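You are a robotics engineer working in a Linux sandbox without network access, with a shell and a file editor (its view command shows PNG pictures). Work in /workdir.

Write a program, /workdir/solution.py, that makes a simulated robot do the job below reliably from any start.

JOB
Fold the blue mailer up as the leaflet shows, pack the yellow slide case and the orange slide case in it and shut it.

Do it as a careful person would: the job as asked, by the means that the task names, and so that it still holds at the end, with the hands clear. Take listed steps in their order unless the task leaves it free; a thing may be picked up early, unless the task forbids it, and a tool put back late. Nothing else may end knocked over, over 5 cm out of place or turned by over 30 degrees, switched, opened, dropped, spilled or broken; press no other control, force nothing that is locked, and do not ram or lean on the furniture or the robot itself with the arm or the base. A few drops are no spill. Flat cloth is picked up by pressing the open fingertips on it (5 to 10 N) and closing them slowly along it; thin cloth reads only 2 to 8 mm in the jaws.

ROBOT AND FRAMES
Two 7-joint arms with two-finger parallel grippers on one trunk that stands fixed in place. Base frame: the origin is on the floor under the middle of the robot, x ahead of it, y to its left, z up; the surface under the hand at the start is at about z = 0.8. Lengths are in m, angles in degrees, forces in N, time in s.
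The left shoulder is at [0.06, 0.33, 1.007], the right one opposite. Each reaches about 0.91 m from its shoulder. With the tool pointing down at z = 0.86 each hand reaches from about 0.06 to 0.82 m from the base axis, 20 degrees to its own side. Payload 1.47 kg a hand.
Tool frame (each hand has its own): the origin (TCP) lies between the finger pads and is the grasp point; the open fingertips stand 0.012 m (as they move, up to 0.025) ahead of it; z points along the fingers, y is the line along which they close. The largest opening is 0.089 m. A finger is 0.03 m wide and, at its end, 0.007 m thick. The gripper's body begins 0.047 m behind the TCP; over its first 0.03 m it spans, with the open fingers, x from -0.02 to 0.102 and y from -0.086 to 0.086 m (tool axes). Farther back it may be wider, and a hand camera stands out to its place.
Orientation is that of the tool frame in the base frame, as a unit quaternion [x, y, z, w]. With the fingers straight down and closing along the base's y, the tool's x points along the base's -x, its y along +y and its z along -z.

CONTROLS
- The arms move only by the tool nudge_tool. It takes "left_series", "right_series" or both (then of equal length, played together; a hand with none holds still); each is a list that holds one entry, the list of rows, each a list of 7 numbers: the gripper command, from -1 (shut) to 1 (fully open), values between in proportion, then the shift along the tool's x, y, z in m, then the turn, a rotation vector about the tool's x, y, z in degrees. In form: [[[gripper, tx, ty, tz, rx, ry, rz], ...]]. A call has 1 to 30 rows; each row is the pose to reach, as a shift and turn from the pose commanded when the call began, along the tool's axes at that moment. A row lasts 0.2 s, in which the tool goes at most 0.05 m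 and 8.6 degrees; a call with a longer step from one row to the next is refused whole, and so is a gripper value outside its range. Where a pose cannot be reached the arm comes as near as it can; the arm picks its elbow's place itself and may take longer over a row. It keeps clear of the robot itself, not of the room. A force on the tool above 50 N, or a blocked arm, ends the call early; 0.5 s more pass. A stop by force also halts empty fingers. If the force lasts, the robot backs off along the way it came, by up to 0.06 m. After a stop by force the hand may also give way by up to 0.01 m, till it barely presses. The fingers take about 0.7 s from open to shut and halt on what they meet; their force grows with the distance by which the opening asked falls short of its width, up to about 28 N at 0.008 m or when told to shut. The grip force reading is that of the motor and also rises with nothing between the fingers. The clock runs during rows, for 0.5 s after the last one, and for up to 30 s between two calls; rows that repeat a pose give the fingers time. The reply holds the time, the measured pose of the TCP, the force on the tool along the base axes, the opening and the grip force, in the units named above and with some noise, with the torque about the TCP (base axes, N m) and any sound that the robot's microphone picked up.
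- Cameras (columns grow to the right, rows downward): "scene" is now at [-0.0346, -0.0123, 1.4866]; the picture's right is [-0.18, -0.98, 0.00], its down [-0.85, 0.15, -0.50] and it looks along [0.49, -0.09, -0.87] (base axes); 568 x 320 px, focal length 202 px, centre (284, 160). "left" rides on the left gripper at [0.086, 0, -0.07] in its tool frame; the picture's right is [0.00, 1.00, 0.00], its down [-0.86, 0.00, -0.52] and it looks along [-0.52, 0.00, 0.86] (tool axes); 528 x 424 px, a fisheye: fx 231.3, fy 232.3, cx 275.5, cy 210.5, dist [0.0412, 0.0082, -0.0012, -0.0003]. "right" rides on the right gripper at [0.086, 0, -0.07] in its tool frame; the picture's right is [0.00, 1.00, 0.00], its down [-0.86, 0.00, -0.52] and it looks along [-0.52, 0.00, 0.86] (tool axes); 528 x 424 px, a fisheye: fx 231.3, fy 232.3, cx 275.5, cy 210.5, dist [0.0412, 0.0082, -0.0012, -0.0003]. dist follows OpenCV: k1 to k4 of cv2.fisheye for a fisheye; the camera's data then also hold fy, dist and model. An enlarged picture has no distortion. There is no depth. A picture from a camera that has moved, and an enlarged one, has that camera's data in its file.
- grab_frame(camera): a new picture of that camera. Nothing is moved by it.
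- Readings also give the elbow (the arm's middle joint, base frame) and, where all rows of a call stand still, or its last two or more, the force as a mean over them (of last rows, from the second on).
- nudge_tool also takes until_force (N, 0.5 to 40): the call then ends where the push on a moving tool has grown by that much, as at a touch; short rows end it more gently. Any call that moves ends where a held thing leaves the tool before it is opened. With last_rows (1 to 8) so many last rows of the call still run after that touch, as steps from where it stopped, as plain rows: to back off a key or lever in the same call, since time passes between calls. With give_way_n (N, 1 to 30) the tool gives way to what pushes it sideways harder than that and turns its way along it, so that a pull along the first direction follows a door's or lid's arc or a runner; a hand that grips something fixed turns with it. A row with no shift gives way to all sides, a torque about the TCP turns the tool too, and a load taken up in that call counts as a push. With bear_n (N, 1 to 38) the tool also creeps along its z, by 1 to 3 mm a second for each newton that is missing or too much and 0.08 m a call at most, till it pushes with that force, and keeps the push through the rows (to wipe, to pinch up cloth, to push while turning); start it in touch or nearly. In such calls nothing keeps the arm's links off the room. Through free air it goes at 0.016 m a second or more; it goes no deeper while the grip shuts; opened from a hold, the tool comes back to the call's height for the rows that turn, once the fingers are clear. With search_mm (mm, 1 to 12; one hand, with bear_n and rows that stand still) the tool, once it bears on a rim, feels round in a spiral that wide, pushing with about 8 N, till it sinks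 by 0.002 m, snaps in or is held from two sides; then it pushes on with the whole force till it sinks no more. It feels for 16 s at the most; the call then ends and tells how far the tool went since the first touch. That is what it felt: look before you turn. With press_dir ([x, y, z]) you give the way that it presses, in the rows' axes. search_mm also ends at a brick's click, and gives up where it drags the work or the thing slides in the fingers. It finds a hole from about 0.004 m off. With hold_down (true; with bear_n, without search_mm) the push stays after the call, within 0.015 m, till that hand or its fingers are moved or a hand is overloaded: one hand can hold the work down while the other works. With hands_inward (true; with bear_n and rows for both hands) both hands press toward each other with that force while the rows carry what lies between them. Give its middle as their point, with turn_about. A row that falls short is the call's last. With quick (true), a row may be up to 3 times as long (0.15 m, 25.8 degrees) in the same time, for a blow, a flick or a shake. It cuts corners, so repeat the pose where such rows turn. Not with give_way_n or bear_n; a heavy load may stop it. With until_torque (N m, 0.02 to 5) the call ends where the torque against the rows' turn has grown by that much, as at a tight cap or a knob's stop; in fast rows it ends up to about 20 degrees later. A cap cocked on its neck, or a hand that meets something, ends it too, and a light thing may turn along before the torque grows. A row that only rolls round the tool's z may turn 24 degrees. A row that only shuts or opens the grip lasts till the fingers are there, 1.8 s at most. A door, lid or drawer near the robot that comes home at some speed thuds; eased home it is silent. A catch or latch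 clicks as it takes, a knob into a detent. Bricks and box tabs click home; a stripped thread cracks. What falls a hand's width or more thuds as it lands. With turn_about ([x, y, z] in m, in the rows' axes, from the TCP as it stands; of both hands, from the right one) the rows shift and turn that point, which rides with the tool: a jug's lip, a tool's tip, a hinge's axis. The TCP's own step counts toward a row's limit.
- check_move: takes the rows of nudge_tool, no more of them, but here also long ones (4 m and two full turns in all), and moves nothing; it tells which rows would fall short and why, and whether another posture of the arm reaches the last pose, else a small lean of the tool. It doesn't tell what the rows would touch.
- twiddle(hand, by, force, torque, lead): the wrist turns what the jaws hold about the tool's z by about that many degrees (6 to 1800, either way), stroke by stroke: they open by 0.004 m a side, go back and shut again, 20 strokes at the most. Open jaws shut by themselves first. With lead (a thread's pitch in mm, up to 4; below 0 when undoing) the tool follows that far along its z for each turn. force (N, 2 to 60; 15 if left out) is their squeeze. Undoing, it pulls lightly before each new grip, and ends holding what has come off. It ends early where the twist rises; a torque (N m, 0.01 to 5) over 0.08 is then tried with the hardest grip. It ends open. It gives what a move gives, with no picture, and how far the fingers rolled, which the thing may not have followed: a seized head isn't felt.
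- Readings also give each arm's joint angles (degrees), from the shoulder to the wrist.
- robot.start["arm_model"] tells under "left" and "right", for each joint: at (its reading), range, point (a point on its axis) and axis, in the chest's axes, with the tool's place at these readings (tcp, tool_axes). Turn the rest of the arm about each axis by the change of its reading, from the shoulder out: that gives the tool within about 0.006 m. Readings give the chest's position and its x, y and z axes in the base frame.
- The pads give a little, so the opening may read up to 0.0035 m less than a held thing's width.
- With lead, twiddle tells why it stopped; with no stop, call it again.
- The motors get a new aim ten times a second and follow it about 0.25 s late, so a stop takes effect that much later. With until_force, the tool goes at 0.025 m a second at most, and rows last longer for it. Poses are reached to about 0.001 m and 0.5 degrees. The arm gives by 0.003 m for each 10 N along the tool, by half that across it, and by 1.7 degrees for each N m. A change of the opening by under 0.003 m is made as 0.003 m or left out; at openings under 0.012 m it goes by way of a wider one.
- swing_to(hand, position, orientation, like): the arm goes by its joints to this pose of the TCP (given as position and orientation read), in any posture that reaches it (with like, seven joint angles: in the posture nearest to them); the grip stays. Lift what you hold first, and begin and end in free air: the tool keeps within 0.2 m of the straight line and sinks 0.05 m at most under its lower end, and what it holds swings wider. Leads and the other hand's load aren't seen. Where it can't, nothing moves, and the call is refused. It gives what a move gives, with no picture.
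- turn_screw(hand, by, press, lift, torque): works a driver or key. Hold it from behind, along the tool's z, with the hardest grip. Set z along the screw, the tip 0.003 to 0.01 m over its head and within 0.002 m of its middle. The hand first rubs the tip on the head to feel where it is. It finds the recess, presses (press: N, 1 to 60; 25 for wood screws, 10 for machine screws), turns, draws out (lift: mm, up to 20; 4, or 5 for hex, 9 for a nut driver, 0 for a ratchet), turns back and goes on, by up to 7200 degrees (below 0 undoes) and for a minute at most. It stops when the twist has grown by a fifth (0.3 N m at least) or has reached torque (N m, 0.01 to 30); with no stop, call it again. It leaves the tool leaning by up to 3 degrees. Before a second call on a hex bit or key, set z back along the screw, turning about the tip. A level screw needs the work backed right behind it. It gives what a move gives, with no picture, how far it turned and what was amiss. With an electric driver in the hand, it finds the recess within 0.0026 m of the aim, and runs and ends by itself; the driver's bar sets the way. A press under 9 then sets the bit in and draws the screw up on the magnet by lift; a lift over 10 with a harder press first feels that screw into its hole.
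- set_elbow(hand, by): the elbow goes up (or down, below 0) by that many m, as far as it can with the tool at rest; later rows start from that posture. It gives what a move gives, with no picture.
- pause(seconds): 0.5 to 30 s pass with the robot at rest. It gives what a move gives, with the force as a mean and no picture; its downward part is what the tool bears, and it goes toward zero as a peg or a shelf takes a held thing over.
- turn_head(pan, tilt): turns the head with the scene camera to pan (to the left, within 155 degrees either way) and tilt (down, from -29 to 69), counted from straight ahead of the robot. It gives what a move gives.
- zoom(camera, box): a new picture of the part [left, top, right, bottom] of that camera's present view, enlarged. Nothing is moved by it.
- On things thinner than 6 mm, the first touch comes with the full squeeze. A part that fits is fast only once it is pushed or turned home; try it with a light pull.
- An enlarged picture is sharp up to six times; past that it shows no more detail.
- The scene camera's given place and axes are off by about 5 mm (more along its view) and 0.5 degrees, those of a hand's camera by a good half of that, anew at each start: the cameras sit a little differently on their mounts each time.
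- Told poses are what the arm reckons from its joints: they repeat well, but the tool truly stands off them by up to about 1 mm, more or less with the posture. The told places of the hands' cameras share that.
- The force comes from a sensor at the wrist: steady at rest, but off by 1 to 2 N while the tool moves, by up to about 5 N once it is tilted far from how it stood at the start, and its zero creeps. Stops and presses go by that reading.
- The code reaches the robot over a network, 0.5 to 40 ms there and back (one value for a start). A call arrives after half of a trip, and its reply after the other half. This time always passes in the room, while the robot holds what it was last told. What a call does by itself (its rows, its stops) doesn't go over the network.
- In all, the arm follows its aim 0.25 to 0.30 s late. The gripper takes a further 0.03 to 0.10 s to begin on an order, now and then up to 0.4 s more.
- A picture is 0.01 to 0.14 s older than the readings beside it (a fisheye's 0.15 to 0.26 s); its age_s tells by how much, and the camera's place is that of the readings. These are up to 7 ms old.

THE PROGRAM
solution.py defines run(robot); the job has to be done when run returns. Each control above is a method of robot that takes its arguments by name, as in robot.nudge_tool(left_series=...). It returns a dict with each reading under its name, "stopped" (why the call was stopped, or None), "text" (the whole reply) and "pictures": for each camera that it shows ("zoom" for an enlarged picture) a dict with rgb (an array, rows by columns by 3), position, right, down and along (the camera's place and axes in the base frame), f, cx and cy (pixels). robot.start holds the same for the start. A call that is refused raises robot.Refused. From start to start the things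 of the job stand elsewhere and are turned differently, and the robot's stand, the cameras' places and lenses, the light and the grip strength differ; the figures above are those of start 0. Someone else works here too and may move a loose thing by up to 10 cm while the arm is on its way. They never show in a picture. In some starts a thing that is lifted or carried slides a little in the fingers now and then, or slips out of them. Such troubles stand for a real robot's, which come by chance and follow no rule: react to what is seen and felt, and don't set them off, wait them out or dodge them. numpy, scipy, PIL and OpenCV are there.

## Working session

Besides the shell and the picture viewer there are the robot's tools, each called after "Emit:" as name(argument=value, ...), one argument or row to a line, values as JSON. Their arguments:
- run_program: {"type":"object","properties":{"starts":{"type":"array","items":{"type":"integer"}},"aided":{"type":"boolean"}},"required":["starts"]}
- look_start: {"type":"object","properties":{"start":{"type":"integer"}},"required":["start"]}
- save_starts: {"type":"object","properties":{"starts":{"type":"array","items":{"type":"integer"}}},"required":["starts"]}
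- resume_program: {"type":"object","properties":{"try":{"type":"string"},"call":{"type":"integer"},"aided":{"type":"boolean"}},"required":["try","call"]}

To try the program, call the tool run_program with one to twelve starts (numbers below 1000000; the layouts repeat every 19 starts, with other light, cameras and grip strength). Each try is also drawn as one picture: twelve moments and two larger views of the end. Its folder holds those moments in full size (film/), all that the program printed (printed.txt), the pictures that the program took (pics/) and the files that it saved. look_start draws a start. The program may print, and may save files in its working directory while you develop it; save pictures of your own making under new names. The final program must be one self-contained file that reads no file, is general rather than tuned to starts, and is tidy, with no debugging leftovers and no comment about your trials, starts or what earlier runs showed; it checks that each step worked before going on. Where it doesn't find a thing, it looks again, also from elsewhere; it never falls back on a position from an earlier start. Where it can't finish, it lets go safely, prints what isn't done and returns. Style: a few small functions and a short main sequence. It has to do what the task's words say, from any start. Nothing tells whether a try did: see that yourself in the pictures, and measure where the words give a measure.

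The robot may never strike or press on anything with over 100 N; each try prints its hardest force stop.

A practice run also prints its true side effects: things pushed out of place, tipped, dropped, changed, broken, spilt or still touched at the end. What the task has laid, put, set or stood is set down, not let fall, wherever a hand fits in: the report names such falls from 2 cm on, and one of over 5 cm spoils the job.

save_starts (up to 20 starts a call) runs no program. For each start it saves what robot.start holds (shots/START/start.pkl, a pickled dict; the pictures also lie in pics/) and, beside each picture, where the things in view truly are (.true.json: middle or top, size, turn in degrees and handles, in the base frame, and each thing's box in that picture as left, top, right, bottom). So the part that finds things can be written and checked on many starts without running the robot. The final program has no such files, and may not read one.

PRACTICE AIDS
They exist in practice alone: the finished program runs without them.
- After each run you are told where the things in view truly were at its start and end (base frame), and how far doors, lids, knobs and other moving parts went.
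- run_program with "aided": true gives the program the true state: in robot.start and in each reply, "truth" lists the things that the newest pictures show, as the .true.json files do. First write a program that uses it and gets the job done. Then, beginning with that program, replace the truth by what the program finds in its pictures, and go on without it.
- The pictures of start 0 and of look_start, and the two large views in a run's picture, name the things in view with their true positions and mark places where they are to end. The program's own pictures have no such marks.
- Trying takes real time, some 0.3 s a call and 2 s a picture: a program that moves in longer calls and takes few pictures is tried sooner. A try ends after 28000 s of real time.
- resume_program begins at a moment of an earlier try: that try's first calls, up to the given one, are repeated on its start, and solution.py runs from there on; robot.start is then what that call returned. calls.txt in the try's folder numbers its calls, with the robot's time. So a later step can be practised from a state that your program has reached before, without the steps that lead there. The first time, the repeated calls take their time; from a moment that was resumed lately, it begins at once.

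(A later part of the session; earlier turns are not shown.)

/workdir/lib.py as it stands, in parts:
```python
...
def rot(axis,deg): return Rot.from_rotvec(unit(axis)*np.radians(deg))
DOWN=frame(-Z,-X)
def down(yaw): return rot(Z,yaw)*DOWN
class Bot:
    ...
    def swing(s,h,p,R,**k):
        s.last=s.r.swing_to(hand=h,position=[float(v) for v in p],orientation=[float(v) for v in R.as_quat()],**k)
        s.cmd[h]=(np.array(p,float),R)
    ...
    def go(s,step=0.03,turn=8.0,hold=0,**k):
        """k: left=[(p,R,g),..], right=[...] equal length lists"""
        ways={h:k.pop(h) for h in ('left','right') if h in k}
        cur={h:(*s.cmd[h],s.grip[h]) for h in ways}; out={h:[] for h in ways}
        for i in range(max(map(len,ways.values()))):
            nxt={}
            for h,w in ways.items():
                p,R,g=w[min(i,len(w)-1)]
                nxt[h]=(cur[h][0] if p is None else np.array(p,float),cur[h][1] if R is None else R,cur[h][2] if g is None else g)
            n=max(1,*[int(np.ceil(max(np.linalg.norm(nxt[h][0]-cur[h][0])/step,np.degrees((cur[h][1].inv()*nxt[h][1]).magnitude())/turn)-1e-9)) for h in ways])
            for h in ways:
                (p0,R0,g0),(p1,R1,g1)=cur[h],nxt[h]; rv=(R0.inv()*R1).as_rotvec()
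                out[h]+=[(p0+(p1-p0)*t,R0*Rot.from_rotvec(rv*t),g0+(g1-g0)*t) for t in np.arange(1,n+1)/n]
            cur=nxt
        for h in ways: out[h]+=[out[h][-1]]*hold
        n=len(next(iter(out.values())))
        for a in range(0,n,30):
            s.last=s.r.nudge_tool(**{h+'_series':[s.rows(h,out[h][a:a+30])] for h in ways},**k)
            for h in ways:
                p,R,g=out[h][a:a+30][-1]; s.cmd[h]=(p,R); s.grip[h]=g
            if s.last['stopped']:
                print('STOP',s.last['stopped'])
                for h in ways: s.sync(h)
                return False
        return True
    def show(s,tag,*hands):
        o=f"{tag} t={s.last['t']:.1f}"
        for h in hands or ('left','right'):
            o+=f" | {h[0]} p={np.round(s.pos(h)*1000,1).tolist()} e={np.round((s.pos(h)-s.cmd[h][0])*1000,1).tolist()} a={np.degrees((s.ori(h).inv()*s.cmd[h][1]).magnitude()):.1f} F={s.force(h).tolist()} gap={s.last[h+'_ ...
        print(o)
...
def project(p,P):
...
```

View /workdir/pics/a.png

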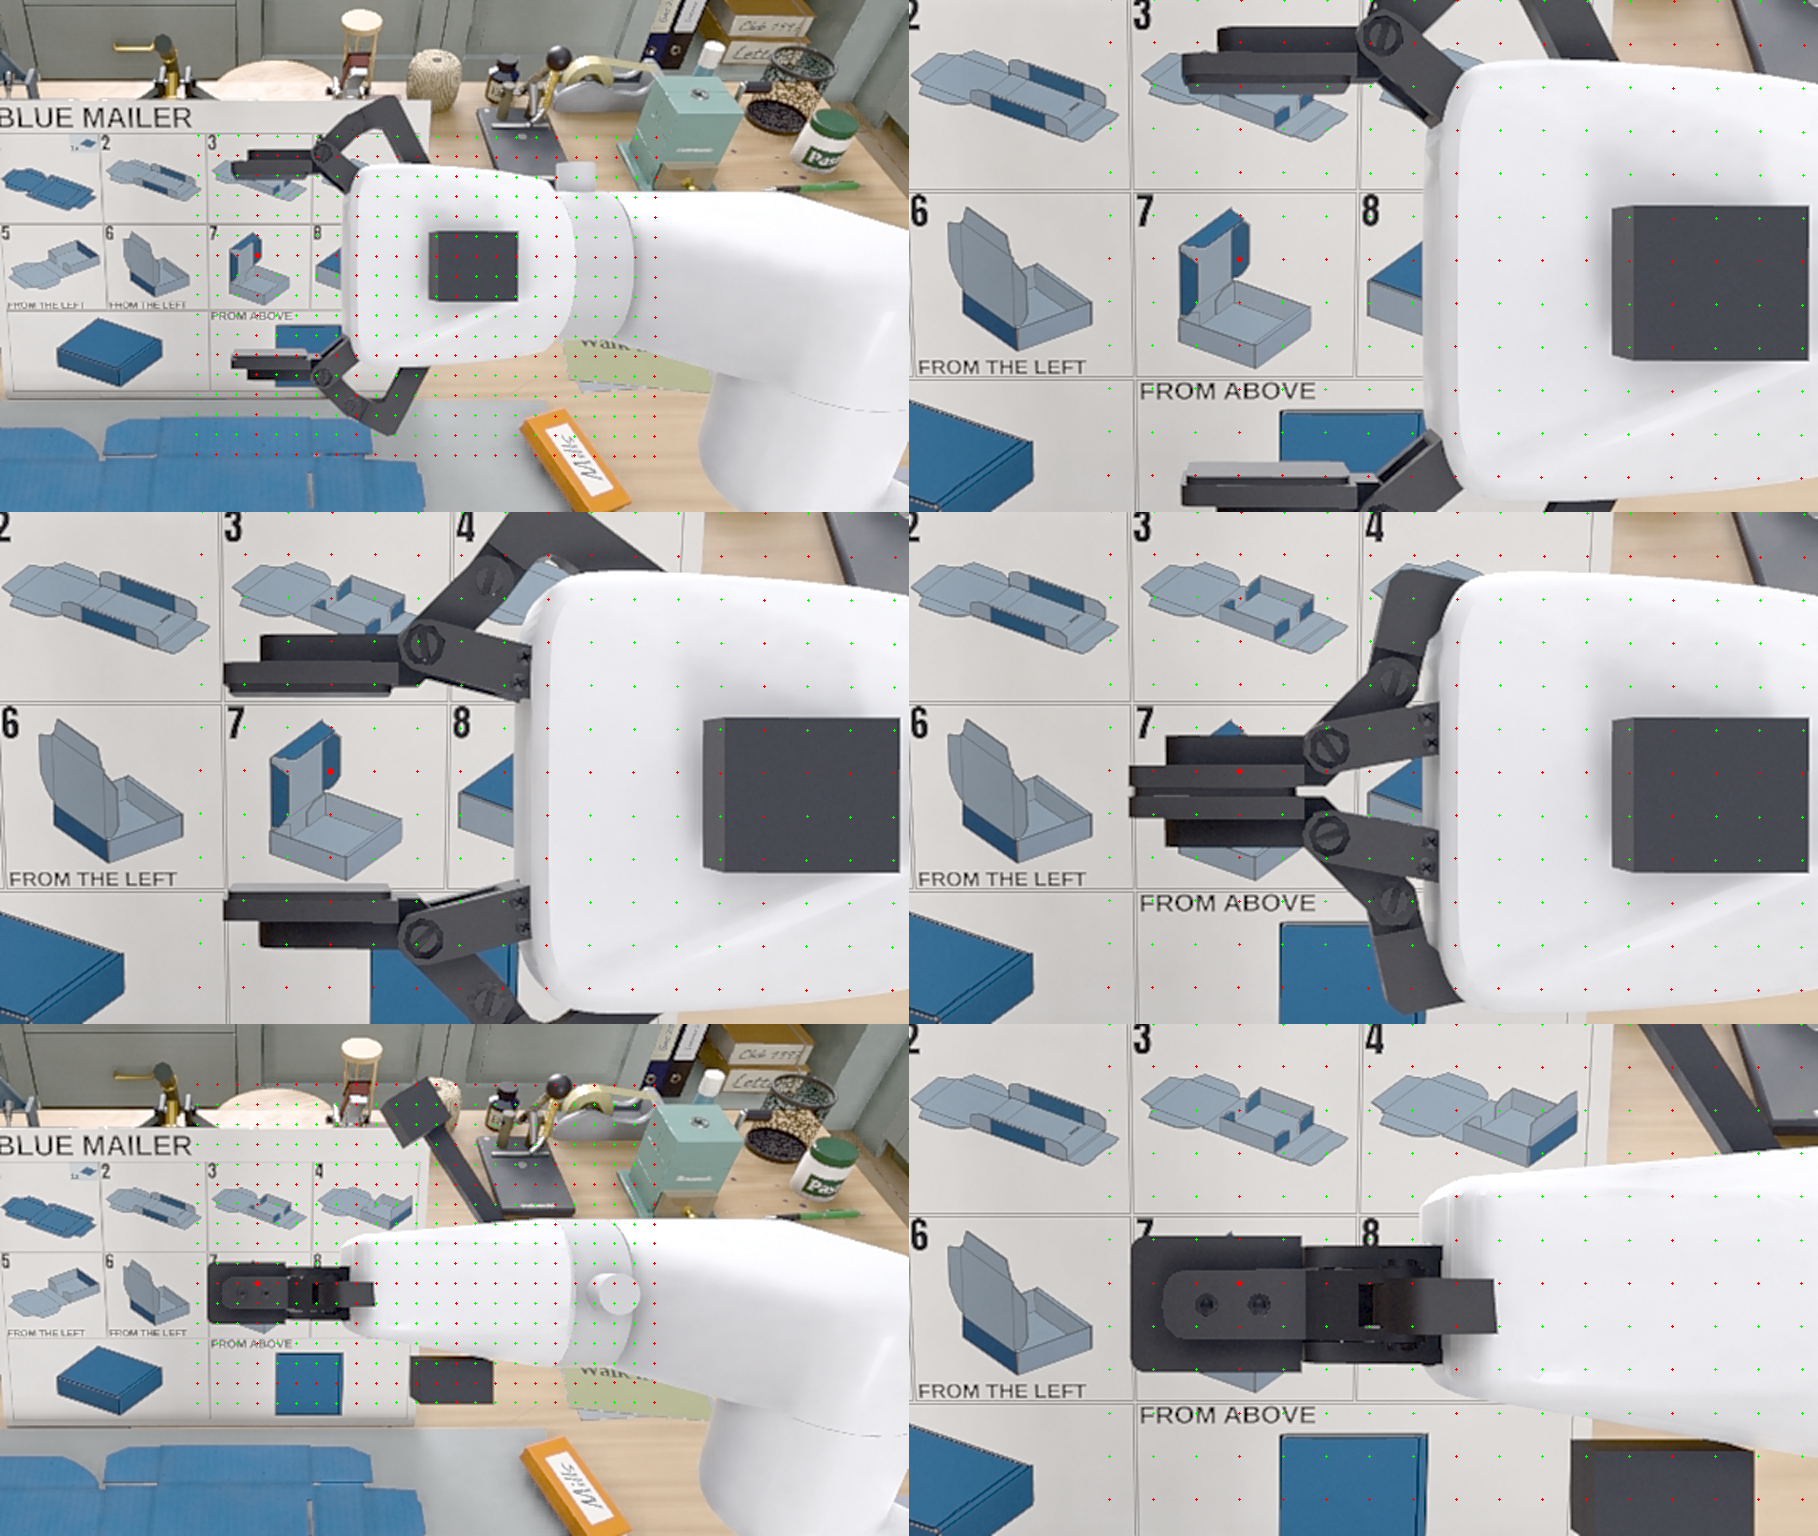

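```bash
cd /workdir
cat >> lib.py <<'E'
SHORT={'right side':'RS','left side':'LS','right back ear':'RBe','left back ear':'LBe','right front ear':'RFe','left front ear':'LFe','front wall':'FW','wall top':'WT','inner wall':'IW','back wall':'BW','lid':'LID','right lid wing':'RW','left lid wing':'LW','lid flap':'FLAP'}
def truth(rep):
    t=rep['truth']; t=t['things'] if isinstance(t,dict) else t
    return {a['name']:a for a in t}
def state(b,tag,cam='scene',at=None,w=70):
    if at is None: rep=b.r.grab_frame(camera=cam)
    else:
        u=project(b.scene,at); rep=b.r.zoom(camera='scene',box=[int(u[0]-w),int(u[1]-w*0.5634),int(u[0]+w),int(u[1]+w*0.5634)])
    if 'truth' not in rep: return
    T=truth(rep); m=T.get('blue mailer')
    print('##',tag,(m['centre'],m['yaw'],m['tilt']) if m else None,' '.join(f"{v}={T['blue mailer '+k]['now']:.0f}" for k,v in SHORT.items() if 'blue mailer '+k in T))
    return T
def tip(p,R,g=-1,l=0.025): return (np.array(p,float)-l*R.apply(Z),R,g)
E
cat > exp.py <<'E'
def run(robot):
    b=Bot(robot)
    T=truth(robot.start); C=np.array([*T['blue mailer']['centre'][:2],0.815])
    def M(x,y,z): return C+np.array([x,y,z])/1000
    robot.turn_head(pan=0,tilt=60)
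    b.scene=robot.grab_frame(camera='scene')['pictures']['scene']
    RL=rot(X,-30)*DOWN
    b.go(left=[tip(M(-20,40,150),RL)],right=[(None,None,-1)])
    RR=down(90)
    b.swing('right',*tip(M(-140,-60,150),RR)[:2])
    b.go(left=[tip(M(-20,40,12),RL)],right=[tip(M(-135,-30,12),RR)])
    b.show('above')
    b.go(left=[tip(M(-20,40,-5),RL)],until_force=3,step=0.002); b.show('touch L','left')
    b.go(left=[(None,None,None)],hold=5,bear_n=15,hold_down=True); b.show('hold','left')
    b.go(right=[tip(M(-135,-30,-5),RR)],until_force=2,step=0.002); b.show('touch R')
    print(b.last['text'][:300])
    b.go(right=[tip(M(-135,-30,1),RR)],hold=2); b.show('1mm')
    for x in (-130,-128,-127,-126):
        b.go(right=[tip(M(x,-30,1),RR)],hold=2); b.show(f'x {x}','right')
    state(b,'pressed',at=M(0,0,0))
    for a in (5,10,20,30,45):
        r=np.radians(a)
        b.go(right=[tip(M(-76.5-43.5*np.cos(r)-6,-30,1+45*np.sin(r)*0.8),RR)],hold=2,step=0.004); b.show(f'a {a}','right')
        state(b,f'a {a}',at=M(0,0,0))
    for x in (-100,-90,-84):
        b.go(right=[tip(M(x,-30,30),RR)],hold=2,step=0.004); b.show(f'x {x}','right')
        state(b,f'x {x}',at=M(0,0,0))
    b.go(right=[tip(M(-135,-30,30),RR)],hold=2,step=0.01)
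    state(b,'released',at=M(0,0,0))
    robot.pause(seconds=10)
    state(b,'10s',at=M(0,0,0))
E
cat lib.py exp.py > solution.py
```

```text
(no output)
```

Emit:
run_program(
  starts=[0],
  aided=true,
)

```text
start 0: the program ran to its end; ended at 44 s after 34 calls; force stops 0; side effects: slide mailer is still touched; picture: runs/005_start0/film.png
truly, at the start (base frame, m): blue mailer middle [0.33, 0.018, 0.816], turned 0.0 degrees; yellow slide case middle [0.262, -0.24, 0.824], turned 0.0 degrees; blue mailer inside top [0.33, 0.02, 0.818], turned 0.0 degrees; orange slide case middle [0.396, -0.299, 0.823], turned 24.0 degrees; mailer leaflet middle [0.58, 0.045, 0.933], turned -90.0 degrees; blue mailer right side middle [0.429, 0.018, 0.816], turned to -0.0 degrees (shut 90.0, open 0.0); blue mailer right back ear middle [0.429, 0.117, 0.816], turned to 0.0 degrees (shut 90.0, open 0.0); blue mailer back wall middle [0.33, 0.118, 0.816], turned to -0.0 degrees (shut 90.0, open 0.0); packing board middle [0.33, 0.045, 0.807], turned -90.0 degrees; blue mailer right front ear middle [0.429, -0.083, 0.816], turned to -0.0 degrees (shut 90.0, open 0.0); blue mailer right lid wing middle [0.419, 0.215, 0.816], turned to 0.0 degrees (shut 90.0, open 0.0); blue mailer front wall middle [0.33, -0.081, 0.816], turned to -0.0 degrees (shut 90.0, open 0.0); blue mailer lid middle [0.33, 0.212, 0.816], turned to 0.0 degrees (shut 90.0, open 0.0); blue mailer left side middle [0.231, 0.018, 0.816], turned to -0.0 degrees (shut 90.0, open 0.0); blue mailer left back ear middle [0.231, 0.117, 0.816], turned to 0.0 degrees (shut 90.0, open 0.0); blue mailer inner wall middle [0.33, -0.132, 0.816], turned to 0.0 degrees (shut 90.0, open 0.0)
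truly, at the end (base frame, m): blue mailer middle [0.332, 0.014, 0.816], turned 0.0 degrees; yellow slide case middle [0.262, -0.24, 0.824], turned 0.0 degrees; blue mailer inside top [0.332, 0.015, 0.818], turned 0.0 degrees; orange slide case middle [0.396, -0.299, 0.823], turned 24.0 degrees; packing board middle [0.33, 0.045, 0.807], turned -90.0 degrees; blue mailer back wall middle [0.332, 0.113, 0.817], turned to 0.0 degrees (shut 90.0, open 0.0); blue mailer left side middle [0.233, 0.014, 0.817], turned to 0.1 degrees (shut 90.0, open 0.0); blue mailer left back ear middle [0.233, 0.113, 0.817], turned to 0.0 degrees (shut 90.0, open 0.0); blue mailer left front ear middle [0.233, -0.088, 0.817], turned to 0.0 degrees (shut 90.0, open 0.0); blue mailer right back ear middle [0.431, 0.112, 0.817], turned to 0.0 degrees (shut 90.0, open 0.0); blue mailer right side middle [0.431, 0.013, 0.817], turned to 0.0 degrees (shut 90.0, open 0.0); blue mailer lid middle [0.333, 0.207, 0.817], turned to -0.0 degrees (shut 90.0, open 0.0); blue mailer front wall middle [0.332, -0.086, 0.816], turned to -0.0 degrees (shut 90.0, open 0.0); blue mailer left lid wing middle [0.244, 0.21, 0.817], turned to 0.0 degrees (shut 90.0, open 0.0); blue mailer wall top middle [0.332, -0.111, 0.816], turned to -0.0 degrees (shut 90.0, open 0.0); blue mailer right lid wing middle [0.422, 0.21, 0.817], turned to -0.0 degrees (shut 90.0, open 0.0)
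truly, parts that move: blue mailer right side turns from 90 (shut) to 0 (open) degrees: -0 at the start, -0 to -0 on the way, 0 at the end; blue mailer right back ear turns from 90 (shut) to 0 (open) degrees: 0 at the start, 0 to 0 on the way, 0 at the end; blue mailer back wall turns from 90 (shut) to 0 (open) degrees: -0 at the start, -0 to -0 on the way, 0 at the end; blue mailer right front ear turns from 90 (shut) to 0 (open) degrees: -0 at the start, -0 to -0 on the way, -0 at the end; blue mailer right lid wing turns from 90 (shut) to 0 (open) degrees: 0 at the start, 0 to 0 on the way, -0 at the end; blue mailer front wall turns from 90 (shut) to 0 (open) degrees: -0 at the start, -0 to -0 on the way, -0 at the end; blue mailer lid turns from 90 (shut) to 0 (open) degrees: 0 at the start, 0 to 0 on the way, -0 at the end; blue mailer left side turns from 90 (shut) to 0 (open) degrees: -0 at the start, -0 to 0.1 on the way, 0.1 at the end
t angles: [85.1, -21.2, -47.1, 163.5, 34.9, 14.7, -175.3]
lef
1mm t=15.0 | l p=[311.3, 67.2, 839.9] e=[0.8, -3.0, -1.2] a=0.3 F=[-1.8, 5.1, 12.8] gap=0.0 | r p=[194.4, -11.5, 840.5] e=[-0.6, 0.5, -0.5] a=0.2 F=[0.3, -0.4, 0.0] gap=0.0
x -130 t=16.4 | r p=[200.3, -11.9, 839.9] e=[0.3, 0.1, -1.1] a=0.2 F=[0.0, 0.1, -0.4] gap=0.0
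x -128 t=17.5 | r p=[201.8, -11.9, 840.0] e=[-0.2, 0.1, -1.0] a=0.2 F=[0.4, 0.1, -0.3] gap=0.0
x -127 t=18.6 | r p=[202.7, -11.7, 840.0] e=[-0.3, 0.3, -1.0] a=0.2 F=[0.3, -0.1, -0.5] gap=0.0
x -126 t=19.8 | r p=[203.5, -11.6, 840.2] e=[-0.5, 0.4, -0.8] a=0.2 F=[-0.6, -0.2, 0.0] gap=0.0
## pressed ([0.331, 0.015, 0.816], 0.0, 0) RS=0 LS=0 RBe=0 LBe=0 LFe=0 FW=0 WT=-0 IW=-0 BW=0 LID=-0 LW=0
a 5 t=20.9 | r p=[204.5, -11.7, 843.3] e=[0.3, 0.3, -0.8] a=0.2 F=[-0.1, -0.1, -0.1] gap=0.0
## a 5 ([0.331, 0.015, 0.816], 0.0, 0) RS=0 LS=0 RBe=0 LBe=0 LFe=0 FW=0 WT=-0 IW=-0 BW=0 LID=-0 LW=0
a 10 t=22.1 | r p=[205.2, -12.1, 846.2] e=[0.5, -0.1, -1.1] a=0.2 F=[0.1, -0.2, -0.2] gap=0.0
## a 10 ([0.331, 0.015, 0.816], 0.0, 0) RS=0 LS=0 RBe=0 LBe=0 LFe=0 FW=0 WT=-0 IW=-0 BW=0 LID=-0 LW=0
a 20 t=23.4 | r p=[206.8, -12.1, 851.9] e=[0.2, -0.1, -1.4] a=0.2 F=[0.0, -0.6, -0.5] gap=0.0
## a 20 ([0.331, 0.015, 0.816], 0.0, 0) RS=0 LS=0 RBe=0 LBe=0 LFe=0 FW=0 WT=-0 IW=-0 BW=0 LID=-0 LW=0
a 30 t=24.8 | r p=[209.8, -11.7, 858.4] e=[-0.0, 0.3, -0.6] a=0.2 F=[0.2, -0.3, -0.3] gap=0.0
## a 30 ([0.331, 0.015, 0.816], 0.0, 0) RS=0 LS=0 RBe=0 LBe=0 LFe=0 FW=0 WT=-0 IW=-0 BW=0 LID=-0 LW=0
a 45 t=26.3 | r p=[217.2, -12.1, 865.7] e=[0.5, -0.1, -0.8] a=0.2 F=[0.4, 0.1, -0.4] gap=0.0
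## a 45 ([0.331, 0.015, 0.816], 0.0, 0) RS=0 LS=0 RBe=0 LBe=0 LFe=0 FW=0 WT=-0 IW=-0 BW=0 LID=-0 LW=0
x -100 t=28.1 | r p=[230.0, -11.8, 869.1] e=[0.0, 0.2, -0.9] a=0.2 F=[0.4, -0.1, -0.8] gap=0.0
## x -100 ([0.332, 0.014, 0.816], 0.0, 0) RS=0 LS=0 RBe=0 LBe=0 LFe=0 FW=0 WT=-0 IW=-0 BW=0 LID=-0 LW=0
x -90 t=29.6 | r p=[240.6, -11.8, 869.1] e=[0.6, 0.2, -0.9] a=0.2 F=[-0.4, -0.3, -0.2] gap=0.0
## x -90 ([0.332, 0.014, 0.816], 0.0, 0) RS=0 LS=0 RBe=0 LBe=0 LFe=0 FW=0 WT=-0 IW=-0 BW=0 LID=-0 LW=0
x -84 t=30.9 | r p=[246.0, -11.9, 869.3] e=[0.0, 0.1, -0.7] a=0.2 F=[0.0, -0.1, -0.2] gap=0.0
## x -84 ([0.332, 0.014, 0.816], 0.0, 0) RS=0 LS=0 RBe=0 LBe=0 LFe=0 FW=0 WT=-0 IW=-0 BW=0 LID=-0 LW=0
## released ([0.332, 0.014, 0.816], 0.0, 0) RS=0 LS=0 RBe=0 LBe=0 LFe=0 FW=0 WT=-0 BW=0 LID=-0 RW=-0 LW=0
## 10s ([0.332, 0.014, 0.816], 0.0, 0) RS=0 LS=0 RBe=0 LBe=0 LFe=0 FW=-0 WT=-0 BW=0 LID=-0 RW=-0 LW=0
```

```bash
cd /workdir; head -12 runs/005_start0/printed.txt | cut -c1-250; ls runs/005_start0/pics | head -30
```

```text
above t=7.2 | l p=[310.2, 70.6, 847.6] e=[0.2, 0.1, -1.1] a=0.2 F=[0.0, 0.2, 0.1] gap=0.0 | r p=[194.3, -12.6, 852.4] e=[-0.7, -0.6, 0.4] a=0.3 F=[-0.3, -0.2, -0.4] gap=0.0
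STOP stopped in row 7 (left hand): the force on the tool changed by as much as was asked; the commanded pose now lies on the row's line, as far along as the tool got
touch L t=9.0 | l p=[310.5, 70.2, 841.1] e=[0.0, 0.0, 0.0] a=0.0 F=[-0.8, 0.4, 1.2] gap=0.0
hold t=10.8 | l p=[311.0, 67.7, 839.8] e=[0.5, -2.5, -1.3] a=0.2 F=[-3.0, 5.9, 13.2] gap=0.0
STOP stopped in row 9 (right hand): the force on the tool changed by as much as was asked; the commanded pose now lies on the row's line, as far along as the tool got
touch R t=13.1 | l p=[311.2, 67.4, 839.8] e=[0.7, -2.8, -1.3] a=0.3 F=[-3.3, 4.7, 13.0] gap=0.0 | r p=[194.8, -12.4, 839.4] e=[0.0, 0.0, 0.0] a=0.0 F=[0.1, -0.1, -0.1] gap=0.0
t: 13.1
left_position: [0.3112, 0.0674, 0.8398]
left_orientation: [0.001, 0.965, -0.262, 0.0]
left_force: [-3.3, 4.7, 13.0]
left_still pressing with: 15
left_ft_torque: [0.0, 0.06, 0.02]
000_left.json
000_left.png
000_right.json
000_right.png
000_scene.json
000_scene.png
002_scene.json
002_scene.png
017_zoom.json
017_zoom.png
019_zoom.json
019_zoom.png
021_zoom.json
021_zoom.png
023_zoom.json
023_zoom.png
026_zoom.json
026_zoom.png
028_zoom.json
028_zoom.png
030_zoom.json
030_zoom.png
032_zoom.json
032_zoom.png
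035_zoom.json
035_zoom.png
037_zoom.json
037_zoom.png
040_zoom.json
040_zoom.png
```

View /workdir/runs/005_start0/film.png

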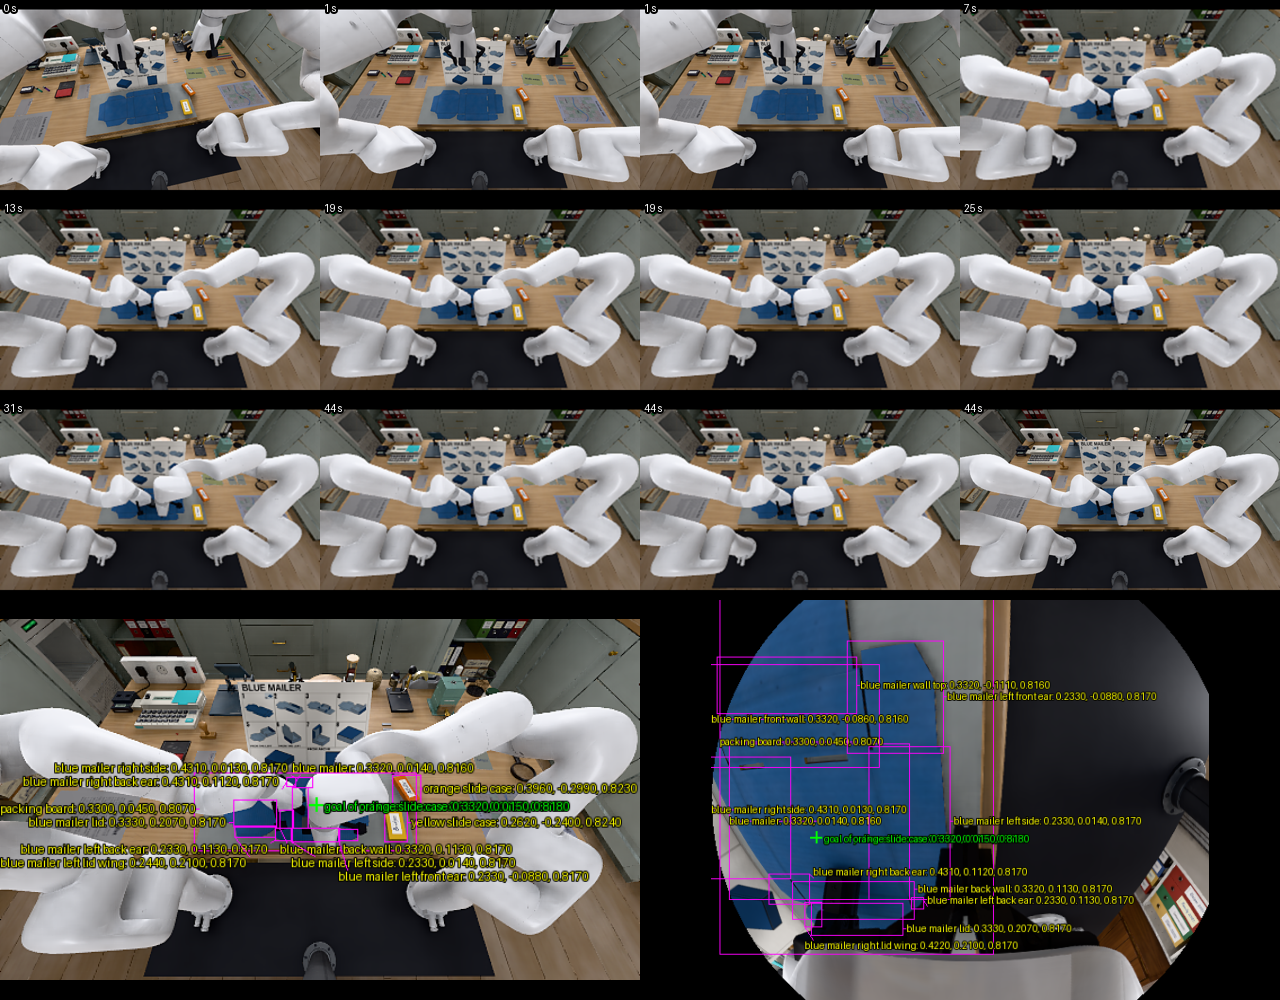

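```bash
cd /workdir; sed -i "s/print('STOP',s.last\['stopped'\])/print('STOP',s.last['stopped'][:75])/" lib.py
cat > exp.py <<'E'
def run(robot):
    b=Bot(robot)
    T=truth(robot.start); C=np.array([*T['blue mailer']['centre'][:2],0.815])
    def M(x,y,z): return C+np.array([x,y,z])/1000
    robot.turn_head(pan=0,tilt=60)
    RL=rot(X,-30)*DOWN
    b.go(left=[tip(M(-20,40,150),RL)],right=[(None,None,-1)])
    RR=down(90)
    b.swing('right',*tip(M(-140,-60,150),RR)[:2])
    b.go(left=[tip(M(-20,40,12),RL)],right=[tip(M(-135,-30,12),RR)])
    b.go(left=[tip(M(-20,40,-5),RL)],until_force=3,step=0.002); b.show('touch L','left')
    b.go(left=[(None,None,None)],hold=5,bear_n=25,hold_down=True,press_dir=list(RL.inv().apply(-Z))); b.show('hold','left')
    b.go(right=[tip(M(-135,-30,1.5),RR)],hold=2); b.show('1mm')
    b.go(right=[tip(M(-115,-30,1.5),RR)],until_force=4,step=0.001); b.show('edge')
    p=b.cmd['right'][0]
    b.go(right=[(p+X*0.001,RR,-1)],hold=2); b.show('in')
    state(b,'pressed','right')
    for a in (5,10,20,30,45):
        r=np.radians(a)
        b.go(right=[(p+np.array([1+45*(1-np.cos(r)),0,45*np.sin(r)])/1000,RR,-1)],hold=2,step=0.004); b.show(f'a {a}','right')
        state(b,f'a {a}','right')
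    for x in (-100,-90,-84):
        b.go(right=[tip(M(x,-30,30),RR)],hold=2,step=0.004); b.show(f'x {x}','right')
        state(b,f'x {x}','right')
    b.go(right=[tip(M(-135,-30,30),RR)],hold=2,step=0.01)
    state(b,'released','right')
    robot.pause(seconds=10)
    state(b,'10s','right')
E
cat lib.py exp.py > solution.py
```

```text
(no output)
```

Emit:
run_program(
  starts=[0],
  aided=true,
)

```text
start 0: the program ran to its end; ended at 39 s after 30 calls; force stops 0; side effects: slide mailer is still touched; picture: runs/006_start0/film.png
truly, at the start (base frame, m): blue mailer middle [0.33, 0.018, 0.816], turned 0.0 degrees; yellow slide case middle [0.262, -0.24, 0.824], turned 0.0 degrees; blue mailer inside top [0.33, 0.02, 0.818], turned 0.0 degrees; orange slide case middle [0.396, -0.299, 0.823], turned 24.0 degrees; mailer leaflet middle [0.58, 0.045, 0.933], turned -90.0 degrees; blue mailer right side middle [0.429, 0.018, 0.816], turned to -0.0 degrees (shut 90.0, open 0.0); blue mailer right back ear middle [0.429, 0.117, 0.816], turned to 0.0 degrees (shut 90.0, open 0.0); blue mailer back wall middle [0.33, 0.118, 0.816], turned to -0.0 degrees (shut 90.0, open 0.0); packing board middle [0.33, 0.045, 0.807], turned -90.0 degrees; blue mailer right front ear middle [0.429, -0.083, 0.816], turned to -0.0 degrees (shut 90.0, open 0.0); blue mailer right lid wing middle [0.419, 0.215, 0.816], turned to 0.0 degrees (shut 90.0, open 0.0); blue mailer front wall middle [0.33, -0.081, 0.816], turned to -0.0 degrees (shut 90.0, open 0.0); blue mailer lid middle [0.33, 0.212, 0.816], turned to 0.0 degrees (shut 90.0, open 0.0); blue mailer left side middle [0.231, 0.018, 0.816], turned to -0.0 degrees (shut 90.0, open 0.0); blue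 mailer left back ear middle [0.231, 0.117, 0.816], turned to 0.0 degrees (shut 90.0, open 0.0); blue mailer inner wall middle [0.33, -0.132, 0.816], turned to 0.0 degrees (shut 90.0, open 0.0)
truly, at the end (base frame, m): blue mailer middle [0.333, 0.016, 0.816], turned 0.0 degrees; yellow slide case middle [0.262, -0.24, 0.824], turned 0.0 degrees; blue mailer inside top [0.333, 0.018, 0.818], turned 0.0 degrees; orange slide case middle [0.396, -0.299, 0.823], turned 24.0 degrees; packing board middle [0.33, 0.045, 0.807], turned -90.0 degrees; blue mailer back wall middle [0.334, 0.115, 0.817], turned to 0.0 degrees (shut 90.0, open 0.0); blue mailer left side middle [0.234, 0.017, 0.816], turned to 0.0 degrees (shut 90.0, open 0.0); blue mailer left back ear middle [0.235, 0.115, 0.817], turned to 0.1 degrees (shut 90.0, open 0.0); blue mailer left front ear middle [0.233, -0.085, 0.816], turned to 0.0 degrees (shut 90.0, open 0.0); blue mailer right back ear middle [0.433, 0.114, 0.817], turned to 0.0 degrees (shut 90.0, open 0.0); blue mailer right side middle [0.432, 0.015, 0.817], turned to 0.0 degrees (shut 90.0, open 0.0); blue mailer lid middle [0.334, 0.209, 0.817], turned to -0.1 degrees (shut 90.0, open 0.0); blue mailer front wall middle [0.332, -0.083, 0.816], turned to 0.0 degrees (shut 90.0, open 0.0); blue mailer left lid wing middle [0.245, 0.213, 0.817], turned to -0.0 degrees (shut 90.0, open 0.0); blue mailer wall top middle [0.332, -0.109, 0.816], turned to -0.0 degrees (shut 90.0, open 0.0); blue mailer right lid wing middle [0.424, 0.211, 0.817], turned to 0.0 degrees (shut 90.0, open 0.0)
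truly, parts that move: blue mailer right side turns from 90 (shut) to 0 (open) degrees: -0 at the start, -0 to -0 on the way, 0 at the end; blue mailer right back ear turns from 90 (shut) to 0 (open) degrees: 0 at the start, 0 to 0 on the way, 0 at the end; blue mailer back wall turns from 90 (shut) to 0 (open) degrees: -0 at the start, -0 to 0.1 on the way, 0 at the end; blue mailer right front ear turns from 90 (shut) to 0 (open) degrees: -0 at the start, -0 to -0 on the way, -0 at the end; blue mailer right lid wing turns from 90 (shut) to 0 (open) degrees: 0 at the start, 0 to 0 on the way, 0 at the end; blue mailer front wall turns from 90 (shut) to 0 (open) degrees: -0 at the start, -0 to -0 on the way, 0 at the end; blue mailer lid turns from 90 (shut) to 0 (open) degrees: 0 at the start, -0.1 to 0 on the way, -0.1 at the end; blue mailer left side turns from 90 (shut) to 0 (open) degrees: -0 at the start, -0 to -0 on the way, 0 at the end
0.0
1mm t=11.0 | l p=[311.1, 69.2, 839.3] e=[1.1, -0.9, -1.8] a=0.6 F=[-8.0, 5.6, 24.2] gap=0.0 | r p=[194.7, -12.5, 841.7] e=[-0.3, -0.5, 0.2] a=0.2 F=[0.1, 0.1, -0.1] gap=0.0
STOP stopped in row 17 (right hand): the force on the tool changed by as much as
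edge t=14.8 | l p=[311.8, 68.7, 839.5] e=[1.8, -1.4, -1.6] a=0.6 F=[-6.4, 4.4, 23.1] gap=0.0 | r p=[209.1, -12.1, 842.4] e=[0.0, 0.0, 0.0] a=0.0 F=[0.0, -0.5, -0.1] gap=0.0
in t=15.9 | l p=[311.9, 68.7, 839.4] e=[1.9, -1.4, -1.7] a=0.9 F=[-6.7, 4.0, 25.2] gap=0.0 | r p=[209.1, -12.0, 842.2] e=[-1.0, 0.1, -0.2] a=0.2 F=[-1.2, -1.2, 2.4] gap=0.0
## pressed ([0.332, 0.017, 0.816], 0.0, 0) RS=0 LS=-0 RBe=0 LBe=0 LFe=0 FW=0 WT=-0 IW=-0 BW=0 LID=-0 LW=0
a 5 t=17.1 | r p=[210.0, -11.7, 845.3] e=[-0.3, 0.4, -1.0] a=0.3 F=[-0.1, -0.3, -0.3] gap=0.0
## a 5 ([0.332, 0.017, 0.816], 0.0, 0) RS=0 LS=0 RBe=0 LBe=0 LFe=0 FW=0 WT=-0 IW=-0 BW=0 LID=-0 LW=0
a 10 t=18.3 | r p=[210.3, -12.0, 849.6] e=[-0.5, 0.1, -0.6] a=0.3 F=[0.0, -0.3, -0.1] gap=0.0
## a 10 ([0.332, 0.017, 0.816], 0.0, 0) RS=0 LS=0 RBe=0 LBe=0 LFe=0 FW=0 WT=-0 IW=-0 BW=0 LID=-0 LW=0
a 20 t=19.6 | r p=[212.3, -12.4, 856.7] e=[-0.5, -0.3, -1.1] a=0.3 F=[0.0, -0.1, -0.2] gap=0.0
## a 20 ([0.332, 0.017, 0.816], 0.0, 0) RS=0 LS=0 RBe=0 LBe=0 LFe=0 FW=0 WT=-0 IW=-0 BW=0 LID=-0 LW=-0
a 30 t=20.9 | r p=[215.9, -12.5, 864.1] e=[-0.2, -0.4, -0.8] a=0.3 F=[0.1, 0.3, -0.2] gap=0.0
## a 30 ([0.332, 0.016, 0.816], 0.0, 0) RS=0 LS=0 RBe=0 LBe=0 LFe=0 FW=0 WT=-0 IW=-0 BW=0 LID=-0 LW=-0
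a 45 t=22.5 | r p=[223.3, -11.9, 873.4] e=[0.0, 0.2, -0.8] a=0.3 F=[0.1, -0.3, -0.3] gap=0.0
## a 45 ([0.332, 0.016, 0.816], 0.0, 0) RS=0 LS=0 RBe=0 LBe=0 LFe=0 FW=0 WT=-0 IW=-0 BW=0 LID=-0 LW=-0
x -100 t=23.8 | r p=[229.9, -12.4, 869.8] e=[-0.1, -0.4, -0.2] a=0.3 F=[0.1, -0.1, -0.1] gap=0.0
## x -100 ([0.332, 0.016, 0.816], 0.0, 0) RS=0 LS=0 RBe=0 LBe=0 LFe=0 FW=0 WT=-0 IW=-0 BW=0 LID=-0 LW=-0
x -90 t=25.4 | r p=[239.3, -12.2, 869.6] e=[-0.7, -0.2, -0.4] a=0.3 F=[0.2, -0.2, -0.3] gap=0.0
## x -90 ([0.332, 0.016, 0.816], 0.0, 0) RS=0 LS=0 RBe=0 LBe=0 LFe=0 FW=0 WT=-0 IW=-0 BW=0 LID=-0 LW=-0
x -84 t=26.7 | r p=[245.5, -12.3, 869.3] e=[-0.5, -0.3, -0.7] a=0.3 F=[0.1, 0.0, -0.3] gap=0.0
## x -84 ([0.332, 0.016, 0.816], 0.0, 0) RS=0 LS=0 RBe=0 LBe=0 LFe=0 FW=0 WT=-0 IW=-0 BW=0 LID=-0 LW=-0
## released ([0.332, 0.016, 0.816], 0.0, 0) RS=0 LS=0 RBe=0 LBe=0 LFe=0 FW=0 WT=-0 BW=0 LID=-0 RW=0 LW=-0
## 10s ([0.333, 0.016, 0.816], 0.0, 0) RS=0 LS=0 RBe=0 LBe=0 LFe=0 FW=0 WT=-0 BW=0 LID=-0 RW=0 LW=-0
```

```bash
cd /workdir; cat > exp.py <<'E'
def run(robot):
    b=Bot(robot)
    T=truth(robot.start); C=np.array([*T['blue mailer']['centre'][:2],0.815])
    def M(x,y,z): return C+np.array([x,y,z])/1000
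    RL=rot(X,-30)*DOWN
    b.go(left=[tip(M(-20,40,150),RL)],right=[(None,None,-1)])
    RR=down(90)
    b.swing('right',*tip(M(-140,-60,150),RR)[:2])
    b.go(left=[tip(M(-20,40,12),RL)],right=[tip(M(-135,-30,12),RR)])
    b.go(left=[tip(M(-20,40,2),RL)],step=0.003,hold=2); b.show('touch L','left')
    b.go(left=[tip(M(-20,40,-1),RL)],step=0.003,hold=2); b.show('hold L','left')
    b.go(right=[tip(M(-133,-30,-0.5),RR)],step=0.003,hold=2); b.show('down')
    for x in (-129,-127,-126,-125,-124):
        b.go(right=[tip(M(x,-30,-0.5),RR)],step=0.002,hold=2); b.show(f'x {x}','right')
    p=b.cmd['right'][0]
    state(b,'pressed','right')
    for a in (3,6,10,20,30,45):
        r=np.radians(a)
        b.go(right=[(p+np.array([45*(1-np.cos(r)),0,45*np.sin(r)])/1000,RR,-1)],hold=2,step=0.004); b.show(f'a {a}','right')
        state(b,f'a {a}','right')
    for x in (-100,-90,-84):
        b.go(right=[tip(M(x,-30,30),RR)],hold=2,step=0.004); b.show(f'x {x}','right')
        state(b,f'x {x}','right')
    b.go(right=[tip(M(-135,-30,30),RR)],hold=2,step=0.01)
    state(b,'released','right')
    robot.pause(seconds=10)
    state(b,'10s','right')
E
cat lib.py exp.py > solution.py
```

```text
(no output)
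```

Emit:
run_program(
  starts=[0],
  aided=true,
)

```text
start 0: the program ran to its end; ended at 41 s after 34 calls; force stops 0; side effects: slide mailer is still touched; picture: runs/007_start0/film.png
truly, at the start (base frame, m): blue mailer middle [0.33, 0.018, 0.816], turned 0.0 degrees; yellow slide case middle [0.262, -0.24, 0.824], turned 0.0 degrees; blue mailer inside top [0.33, 0.02, 0.818], turned 0.0 degrees; orange slide case middle [0.396, -0.299, 0.823], turned 24.0 degrees; mailer leaflet middle [0.58, 0.045, 0.933], turned -90.0 degrees; blue mailer right side middle [0.429, 0.018, 0.816], turned to -0.0 degrees (shut 90.0, open 0.0); blue mailer right back ear middle [0.429, 0.117, 0.816], turned to 0.0 degrees (shut 90.0, open 0.0); blue mailer back wall middle [0.33, 0.118, 0.816], turned to -0.0 degrees (shut 90.0, open 0.0); packing board middle [0.33, 0.045, 0.807], turned -90.0 degrees; blue mailer right front ear middle [0.429, -0.083, 0.816], turned to -0.0 degrees (shut 90.0, open 0.0); blue mailer right lid wing middle [0.419, 0.215, 0.816], turned to 0.0 degrees (shut 90.0, open 0.0); blue mailer front wall middle [0.33, -0.081, 0.816], turned to -0.0 degrees (shut 90.0, open 0.0); blue mailer lid middle [0.33, 0.212, 0.816], turned to 0.0 degrees (shut 90.0, open 0.0); blue mailer left side middle [0.231, 0.018, 0.816], turned to -0.0 degrees (shut 90.0, open 0.0); blue mailer left back ear middle [0.231, 0.117, 0.816], turned to 0.0 degrees (shut 90.0, open 0.0); blue mailer inner wall middle [0.33, -0.132, 0.816], turned to 0.0 degrees (shut 90.0, open 0.0)
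truly, at the end (base frame, m): blue mailer middle [0.333, 0.018, 0.816], turned 0.0 degrees; yellow slide case middle [0.262, -0.24, 0.824], turned 0.0 degrees; blue mailer inside top [0.333, 0.02, 0.818], turned 0.0 degrees; orange slide case middle [0.396, -0.299, 0.823], turned 24.0 degrees; packing board middle [0.33, 0.045, 0.807], turned -90.0 degrees; blue mailer back wall middle [0.332, 0.117, 0.816], turned to 0.0 degrees (shut 90.0, open 0.0); blue mailer left side middle [0.233, 0.017, 0.817], turned to 1.0 degrees (shut 90.0, open 0.0); blue mailer left back ear middle [0.233, 0.116, 0.817], turned to 0.0 degrees (shut 90.0, open 0.0); blue mailer left front ear middle [0.234, -0.084, 0.817], turned to 0.0 degrees (shut 90.0, open 0.0); blue mailer right back ear middle [0.431, 0.117, 0.817], turned to 0.0 degrees (shut 90.0, open 0.0); blue mailer right side middle [0.432, 0.018, 0.816], turned to 0.0 degrees (shut 90.0, open 0.0); blue mailer lid middle [0.332, 0.211, 0.816], turned to -0.0 degrees (shut 90.0, open 0.0); blue mailer front wall middle [0.333, -0.081, 0.816], turned to 0.0 degrees (shut 90.0, open 0.0); blue mailer left lid wing middle [0.243, 0.214, 0.816], turned to 0.0 degrees (shut 90.0, open 0.0); blue mailer wall top middle [0.333, -0.107, 0.816], turned to -0.0 degrees (shut 90.0, open 0.0); blue mailer right lid wing middle [0.421, 0.215, 0.816], turned to 0.0 degrees (shut 90.0, open 0.0)
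truly, parts that move: blue mailer right side turns from 90 (shut) to 0 (open) degrees: -0 at the start, -0 to -0 on the way, 0 at the end; blue mailer right back ear turns from 90 (shut) to 0 (open) degrees: 0 at the start, 0 to 0 on the way, 0 at the end; blue mailer back wall turns from 90 (shut) to 0 (open) degrees: -0 at the start, -0 to -0 on the way, 0 at the end; blue mailer right front ear turns from 90 (shut) to 0 (open) degrees: -0 at the start, -0 to -0 on the way, -0 at the end; blue mailer right lid wing turns from 90 (shut) to 0 (open) degrees: 0 at the start, 0 to 0 on the way, 0 at the end; blue mailer front wall turns from 90 (shut) to 0 (open) degrees: -0 at the start, -0 to -0 on the way, 0 at the end; blue mailer lid turns from 90 (shut) to 0 (open) degrees: 0 at the start, 0 to 0 on the way, -0 at the end; blue mailer left side turns from 90 (shut) to 0 (open) degrees: -0 at the start, -0 to 2 on the way, 1 at the end
0.2 F=[0.2, -0.1, -0.7] gap=0.0
x -127 t=12.6 | r p=[202.8, -12.3, 839.7] e=[-0.2, -0.3, 0.2] a=0.2 F=[-0.4, -0.1, -0.1] gap=0.0
x -126 t=13.7 | r p=[203.2, -12.5, 839.8] e=[-0.8, -0.5, 0.3] a=0.2 F=[-1.5, 0.1, -0.2] gap=0.0
x -125 t=14.8 | r p=[203.5, -12.2, 839.6] e=[-1.5, -0.2, 0.1] a=0.3 F=[-2.0, -1.4, 0.3] gap=0.0
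x -124 t=16.0 | r p=[204.2, -12.1, 839.6] e=[-1.8, -0.1, 0.1] a=0.3 F=[-2.8, -1.5, 0.6] gap=0.0
## pressed ([0.332, 0.018, 0.816], 0.0, 0) RS=0 LS=-0 RBe=0 LBe=0 LFe=0 FW=0 WT=-0 IW=-0 BW=0 LID=-0 LW=0
a 3 t=17.1 | r p=[205.2, -12.6, 841.0] e=[-0.9, -0.6, -0.9] a=0.3 F=[-2.5, -1.3, -1.0] gap=0.0
## a 3 ([0.332, 0.018, 0.816], 0.0, 0) RS=0 LS=2 RBe=0 LBe=0 LFe=0 FW=0 WT=-0 IW=-0 BW=0 LID=-0 LW=0
a 6 t=18.2 | r p=[206.3, -11.8, 844.2] e=[0.1, 0.2, -0.0] a=0.2 F=[-0.1, -0.3, -0.7] gap=0.0
## a 6 ([0.332, 0.018, 0.816], 0.0, 0) RS=0 LS=1 RBe=0 LBe=0 LFe=0 FW=0 WT=-0 IW=-0 BW=0 LID=-0 LW=0
a 10 t=19.4 | r p=[206.8, -12.2, 847.1] e=[0.1, -0.2, -0.2] a=0.2 F=[0.1, -0.3, -0.2] gap=0.0
## a 10 ([0.332, 0.018, 0.816], 0.0, 0) RS=0 LS=1 RBe=0 LBe=0 LFe=0 FW=0 WT=-0 IW=-0 BW=0 LID=-0 LW=0
a 20 t=20.7 | r p=[209.0, -11.6, 855.2] e=[0.3, 0.4, 0.3] a=0.2 F=[-0.1, -0.2, -0.4] gap=0.0
## a 20 ([0.332, 0.018, 0.816], 0.0, 0) RS=0 LS=1 RBe=0 LBe=0 LFe=0 FW=0 WT=-0 IW=-0 BW=0 LID=-0 LW=0
a 30 t=22.1 | r p=[212.0, -12.1, 862.2] e=[-0.0, -0.1, 0.2] a=0.2 F=[-0.1, -0.1, -0.2] gap=0.0
## a 30 ([0.333, 0.018, 0.816], 0.0, 0) RS=0 LS=1 RBe=0 LBe=0 LFe=0 FW=0 WT=-0 IW=-0 BW=0 LID=-0 LW=0
a 45 t=23.6 | r p=[219.3, -12.1, 871.3] e=[0.1, -0.1, -0.0] a=0.2 F=[-0.1, -0.3, -0.3] gap=0.0
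## a 45 ([0.333, 0.018, 0.816], 0.0, 0) RS=0 LS=1 RBe=0 LBe=0 LFe=0 FW=0 WT=-0 IW=-0 BW=0 LID=-0 LW=0
x -100 t=25.2 | r p=[229.8, -11.9, 869.8] e=[-0.2, 0.1, -0.2] a=0.2 F=[0.0, -0.4, -0.3] gap=0.0
## x -100 ([0.333, 0.018, 0.816], 0.0, 0) RS=0 LS=1 RBe=0 LBe=0 LFe=0 FW=0 WT=-0 IW=-0 BW=0 LID=-0 LW=0
x -90 t=26.7 | r p=[239.7, -12.0, 869.8] e=[-0.3, 0.0, -0.2] a=0.2 F=[0.3, -0.1, -0.6] gap=0.0
## x -90 ([0.333, 0.018, 0.816], 0.0, 0) RS=0 LS=1 RBe=0 LBe=0 LFe=0 FW=0 WT=-0 IW=-0 BW=0 LID=-0 LW=0
x -84 t=28.1 | r p=[245.6, -12.2, 869.9] e=[-0.4, -0.2, -0.1] a=0.2 F=[0.0, -0.3, -0.5] gap=0.0
## x -84 ([0.333, 0.018, 0.816], 0.0, 0) RS=0 LS=1 RBe=0 LBe=0 LFe=0 FW=0 WT=-0 IW=-0 BW=0 LID=-0 LW=0
## released ([0.333, 0.018, 0.816], 0.0, 0) RS=0 LS=1 RBe=0 LBe=0 LFe=0 FW=0 WT=-0 BW=0 LID=-0 RW=0 LW=0
## 10s ([0.333, 0.018, 0.816], 0.0, 0) RS=0 LS=1 RBe=0 LBe=0 LFe=0 FW=0 WT=-0 BW=0 LID=-0 RW=0 LW=0
```

```bash
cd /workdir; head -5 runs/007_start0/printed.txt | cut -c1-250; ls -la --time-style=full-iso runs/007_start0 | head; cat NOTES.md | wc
```

```text
touch L t=7.0 | l p=[309.8, 69.6, 840.6] e=[-0.2, -0.9, 1.9] a=0.4 F=[-2.7, 1.4, 6.4] gap=0.0
hold L t=8.2 | l p=[310.2, 69.6, 839.9] e=[0.2, -0.9, 4.2] a=0.4 F=[-5.5, 2.2, 13.5] gap=0.0
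down t=10.1 | l p=[310.4, 69.6, 839.9] e=[0.4, -0.9, 4.2] a=0.5 F=[-4.9, 2.0, 13.1] gap=0.0 | r p=[196.5, -12.1, 839.5] e=[-0.5, -0.1, 0.0] a=0.2 F=[0.1, -0.1, -0.2] gap=0.0
x -129 t=11.4 | r p=[200.3, -11.8, 839.5] e=[-0.7, 0.2, 0.0] a=0.2 F=[0.2, -0.1, -0.7] gap=0.0
x -127 t=12.6 | r p=[202.8, -12.3, 839.7] e=[-0.2, -0.3, 0.2] a=0.2 F=[-0.4, -0.1, -0.1] gap=0.0
total 1280
drwxr-xr-x 4 agent agent    4096 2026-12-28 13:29:33.511175043 +0000 .
drwxr-xr-x 8 agent agent    4096 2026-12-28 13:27:40.927170929 +0000 ..
-rw-r--r-- 1 agent agent     693 1970-01-01 00:00:00.000000000 +0000 calls.txt
drwxr-xr-x 2 agent agent    4096 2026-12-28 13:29:33.499175043 +0000 film
-rw-r--r-- 1 agent agent 1276880 1970-01-01 00:00:00.000000000 +0000 film.png
drwxr-xr-x 2 agent agent    4096 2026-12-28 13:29:04.677301035 +0000 pics
-rw-r--r-- 1 agent agent    2924 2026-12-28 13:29:04.683173990 +0000 printed.txt
-rw-r--r-- 1 agent agent    5758 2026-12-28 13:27:40.933598667 +0000 solution.py
     10     265    1631
```

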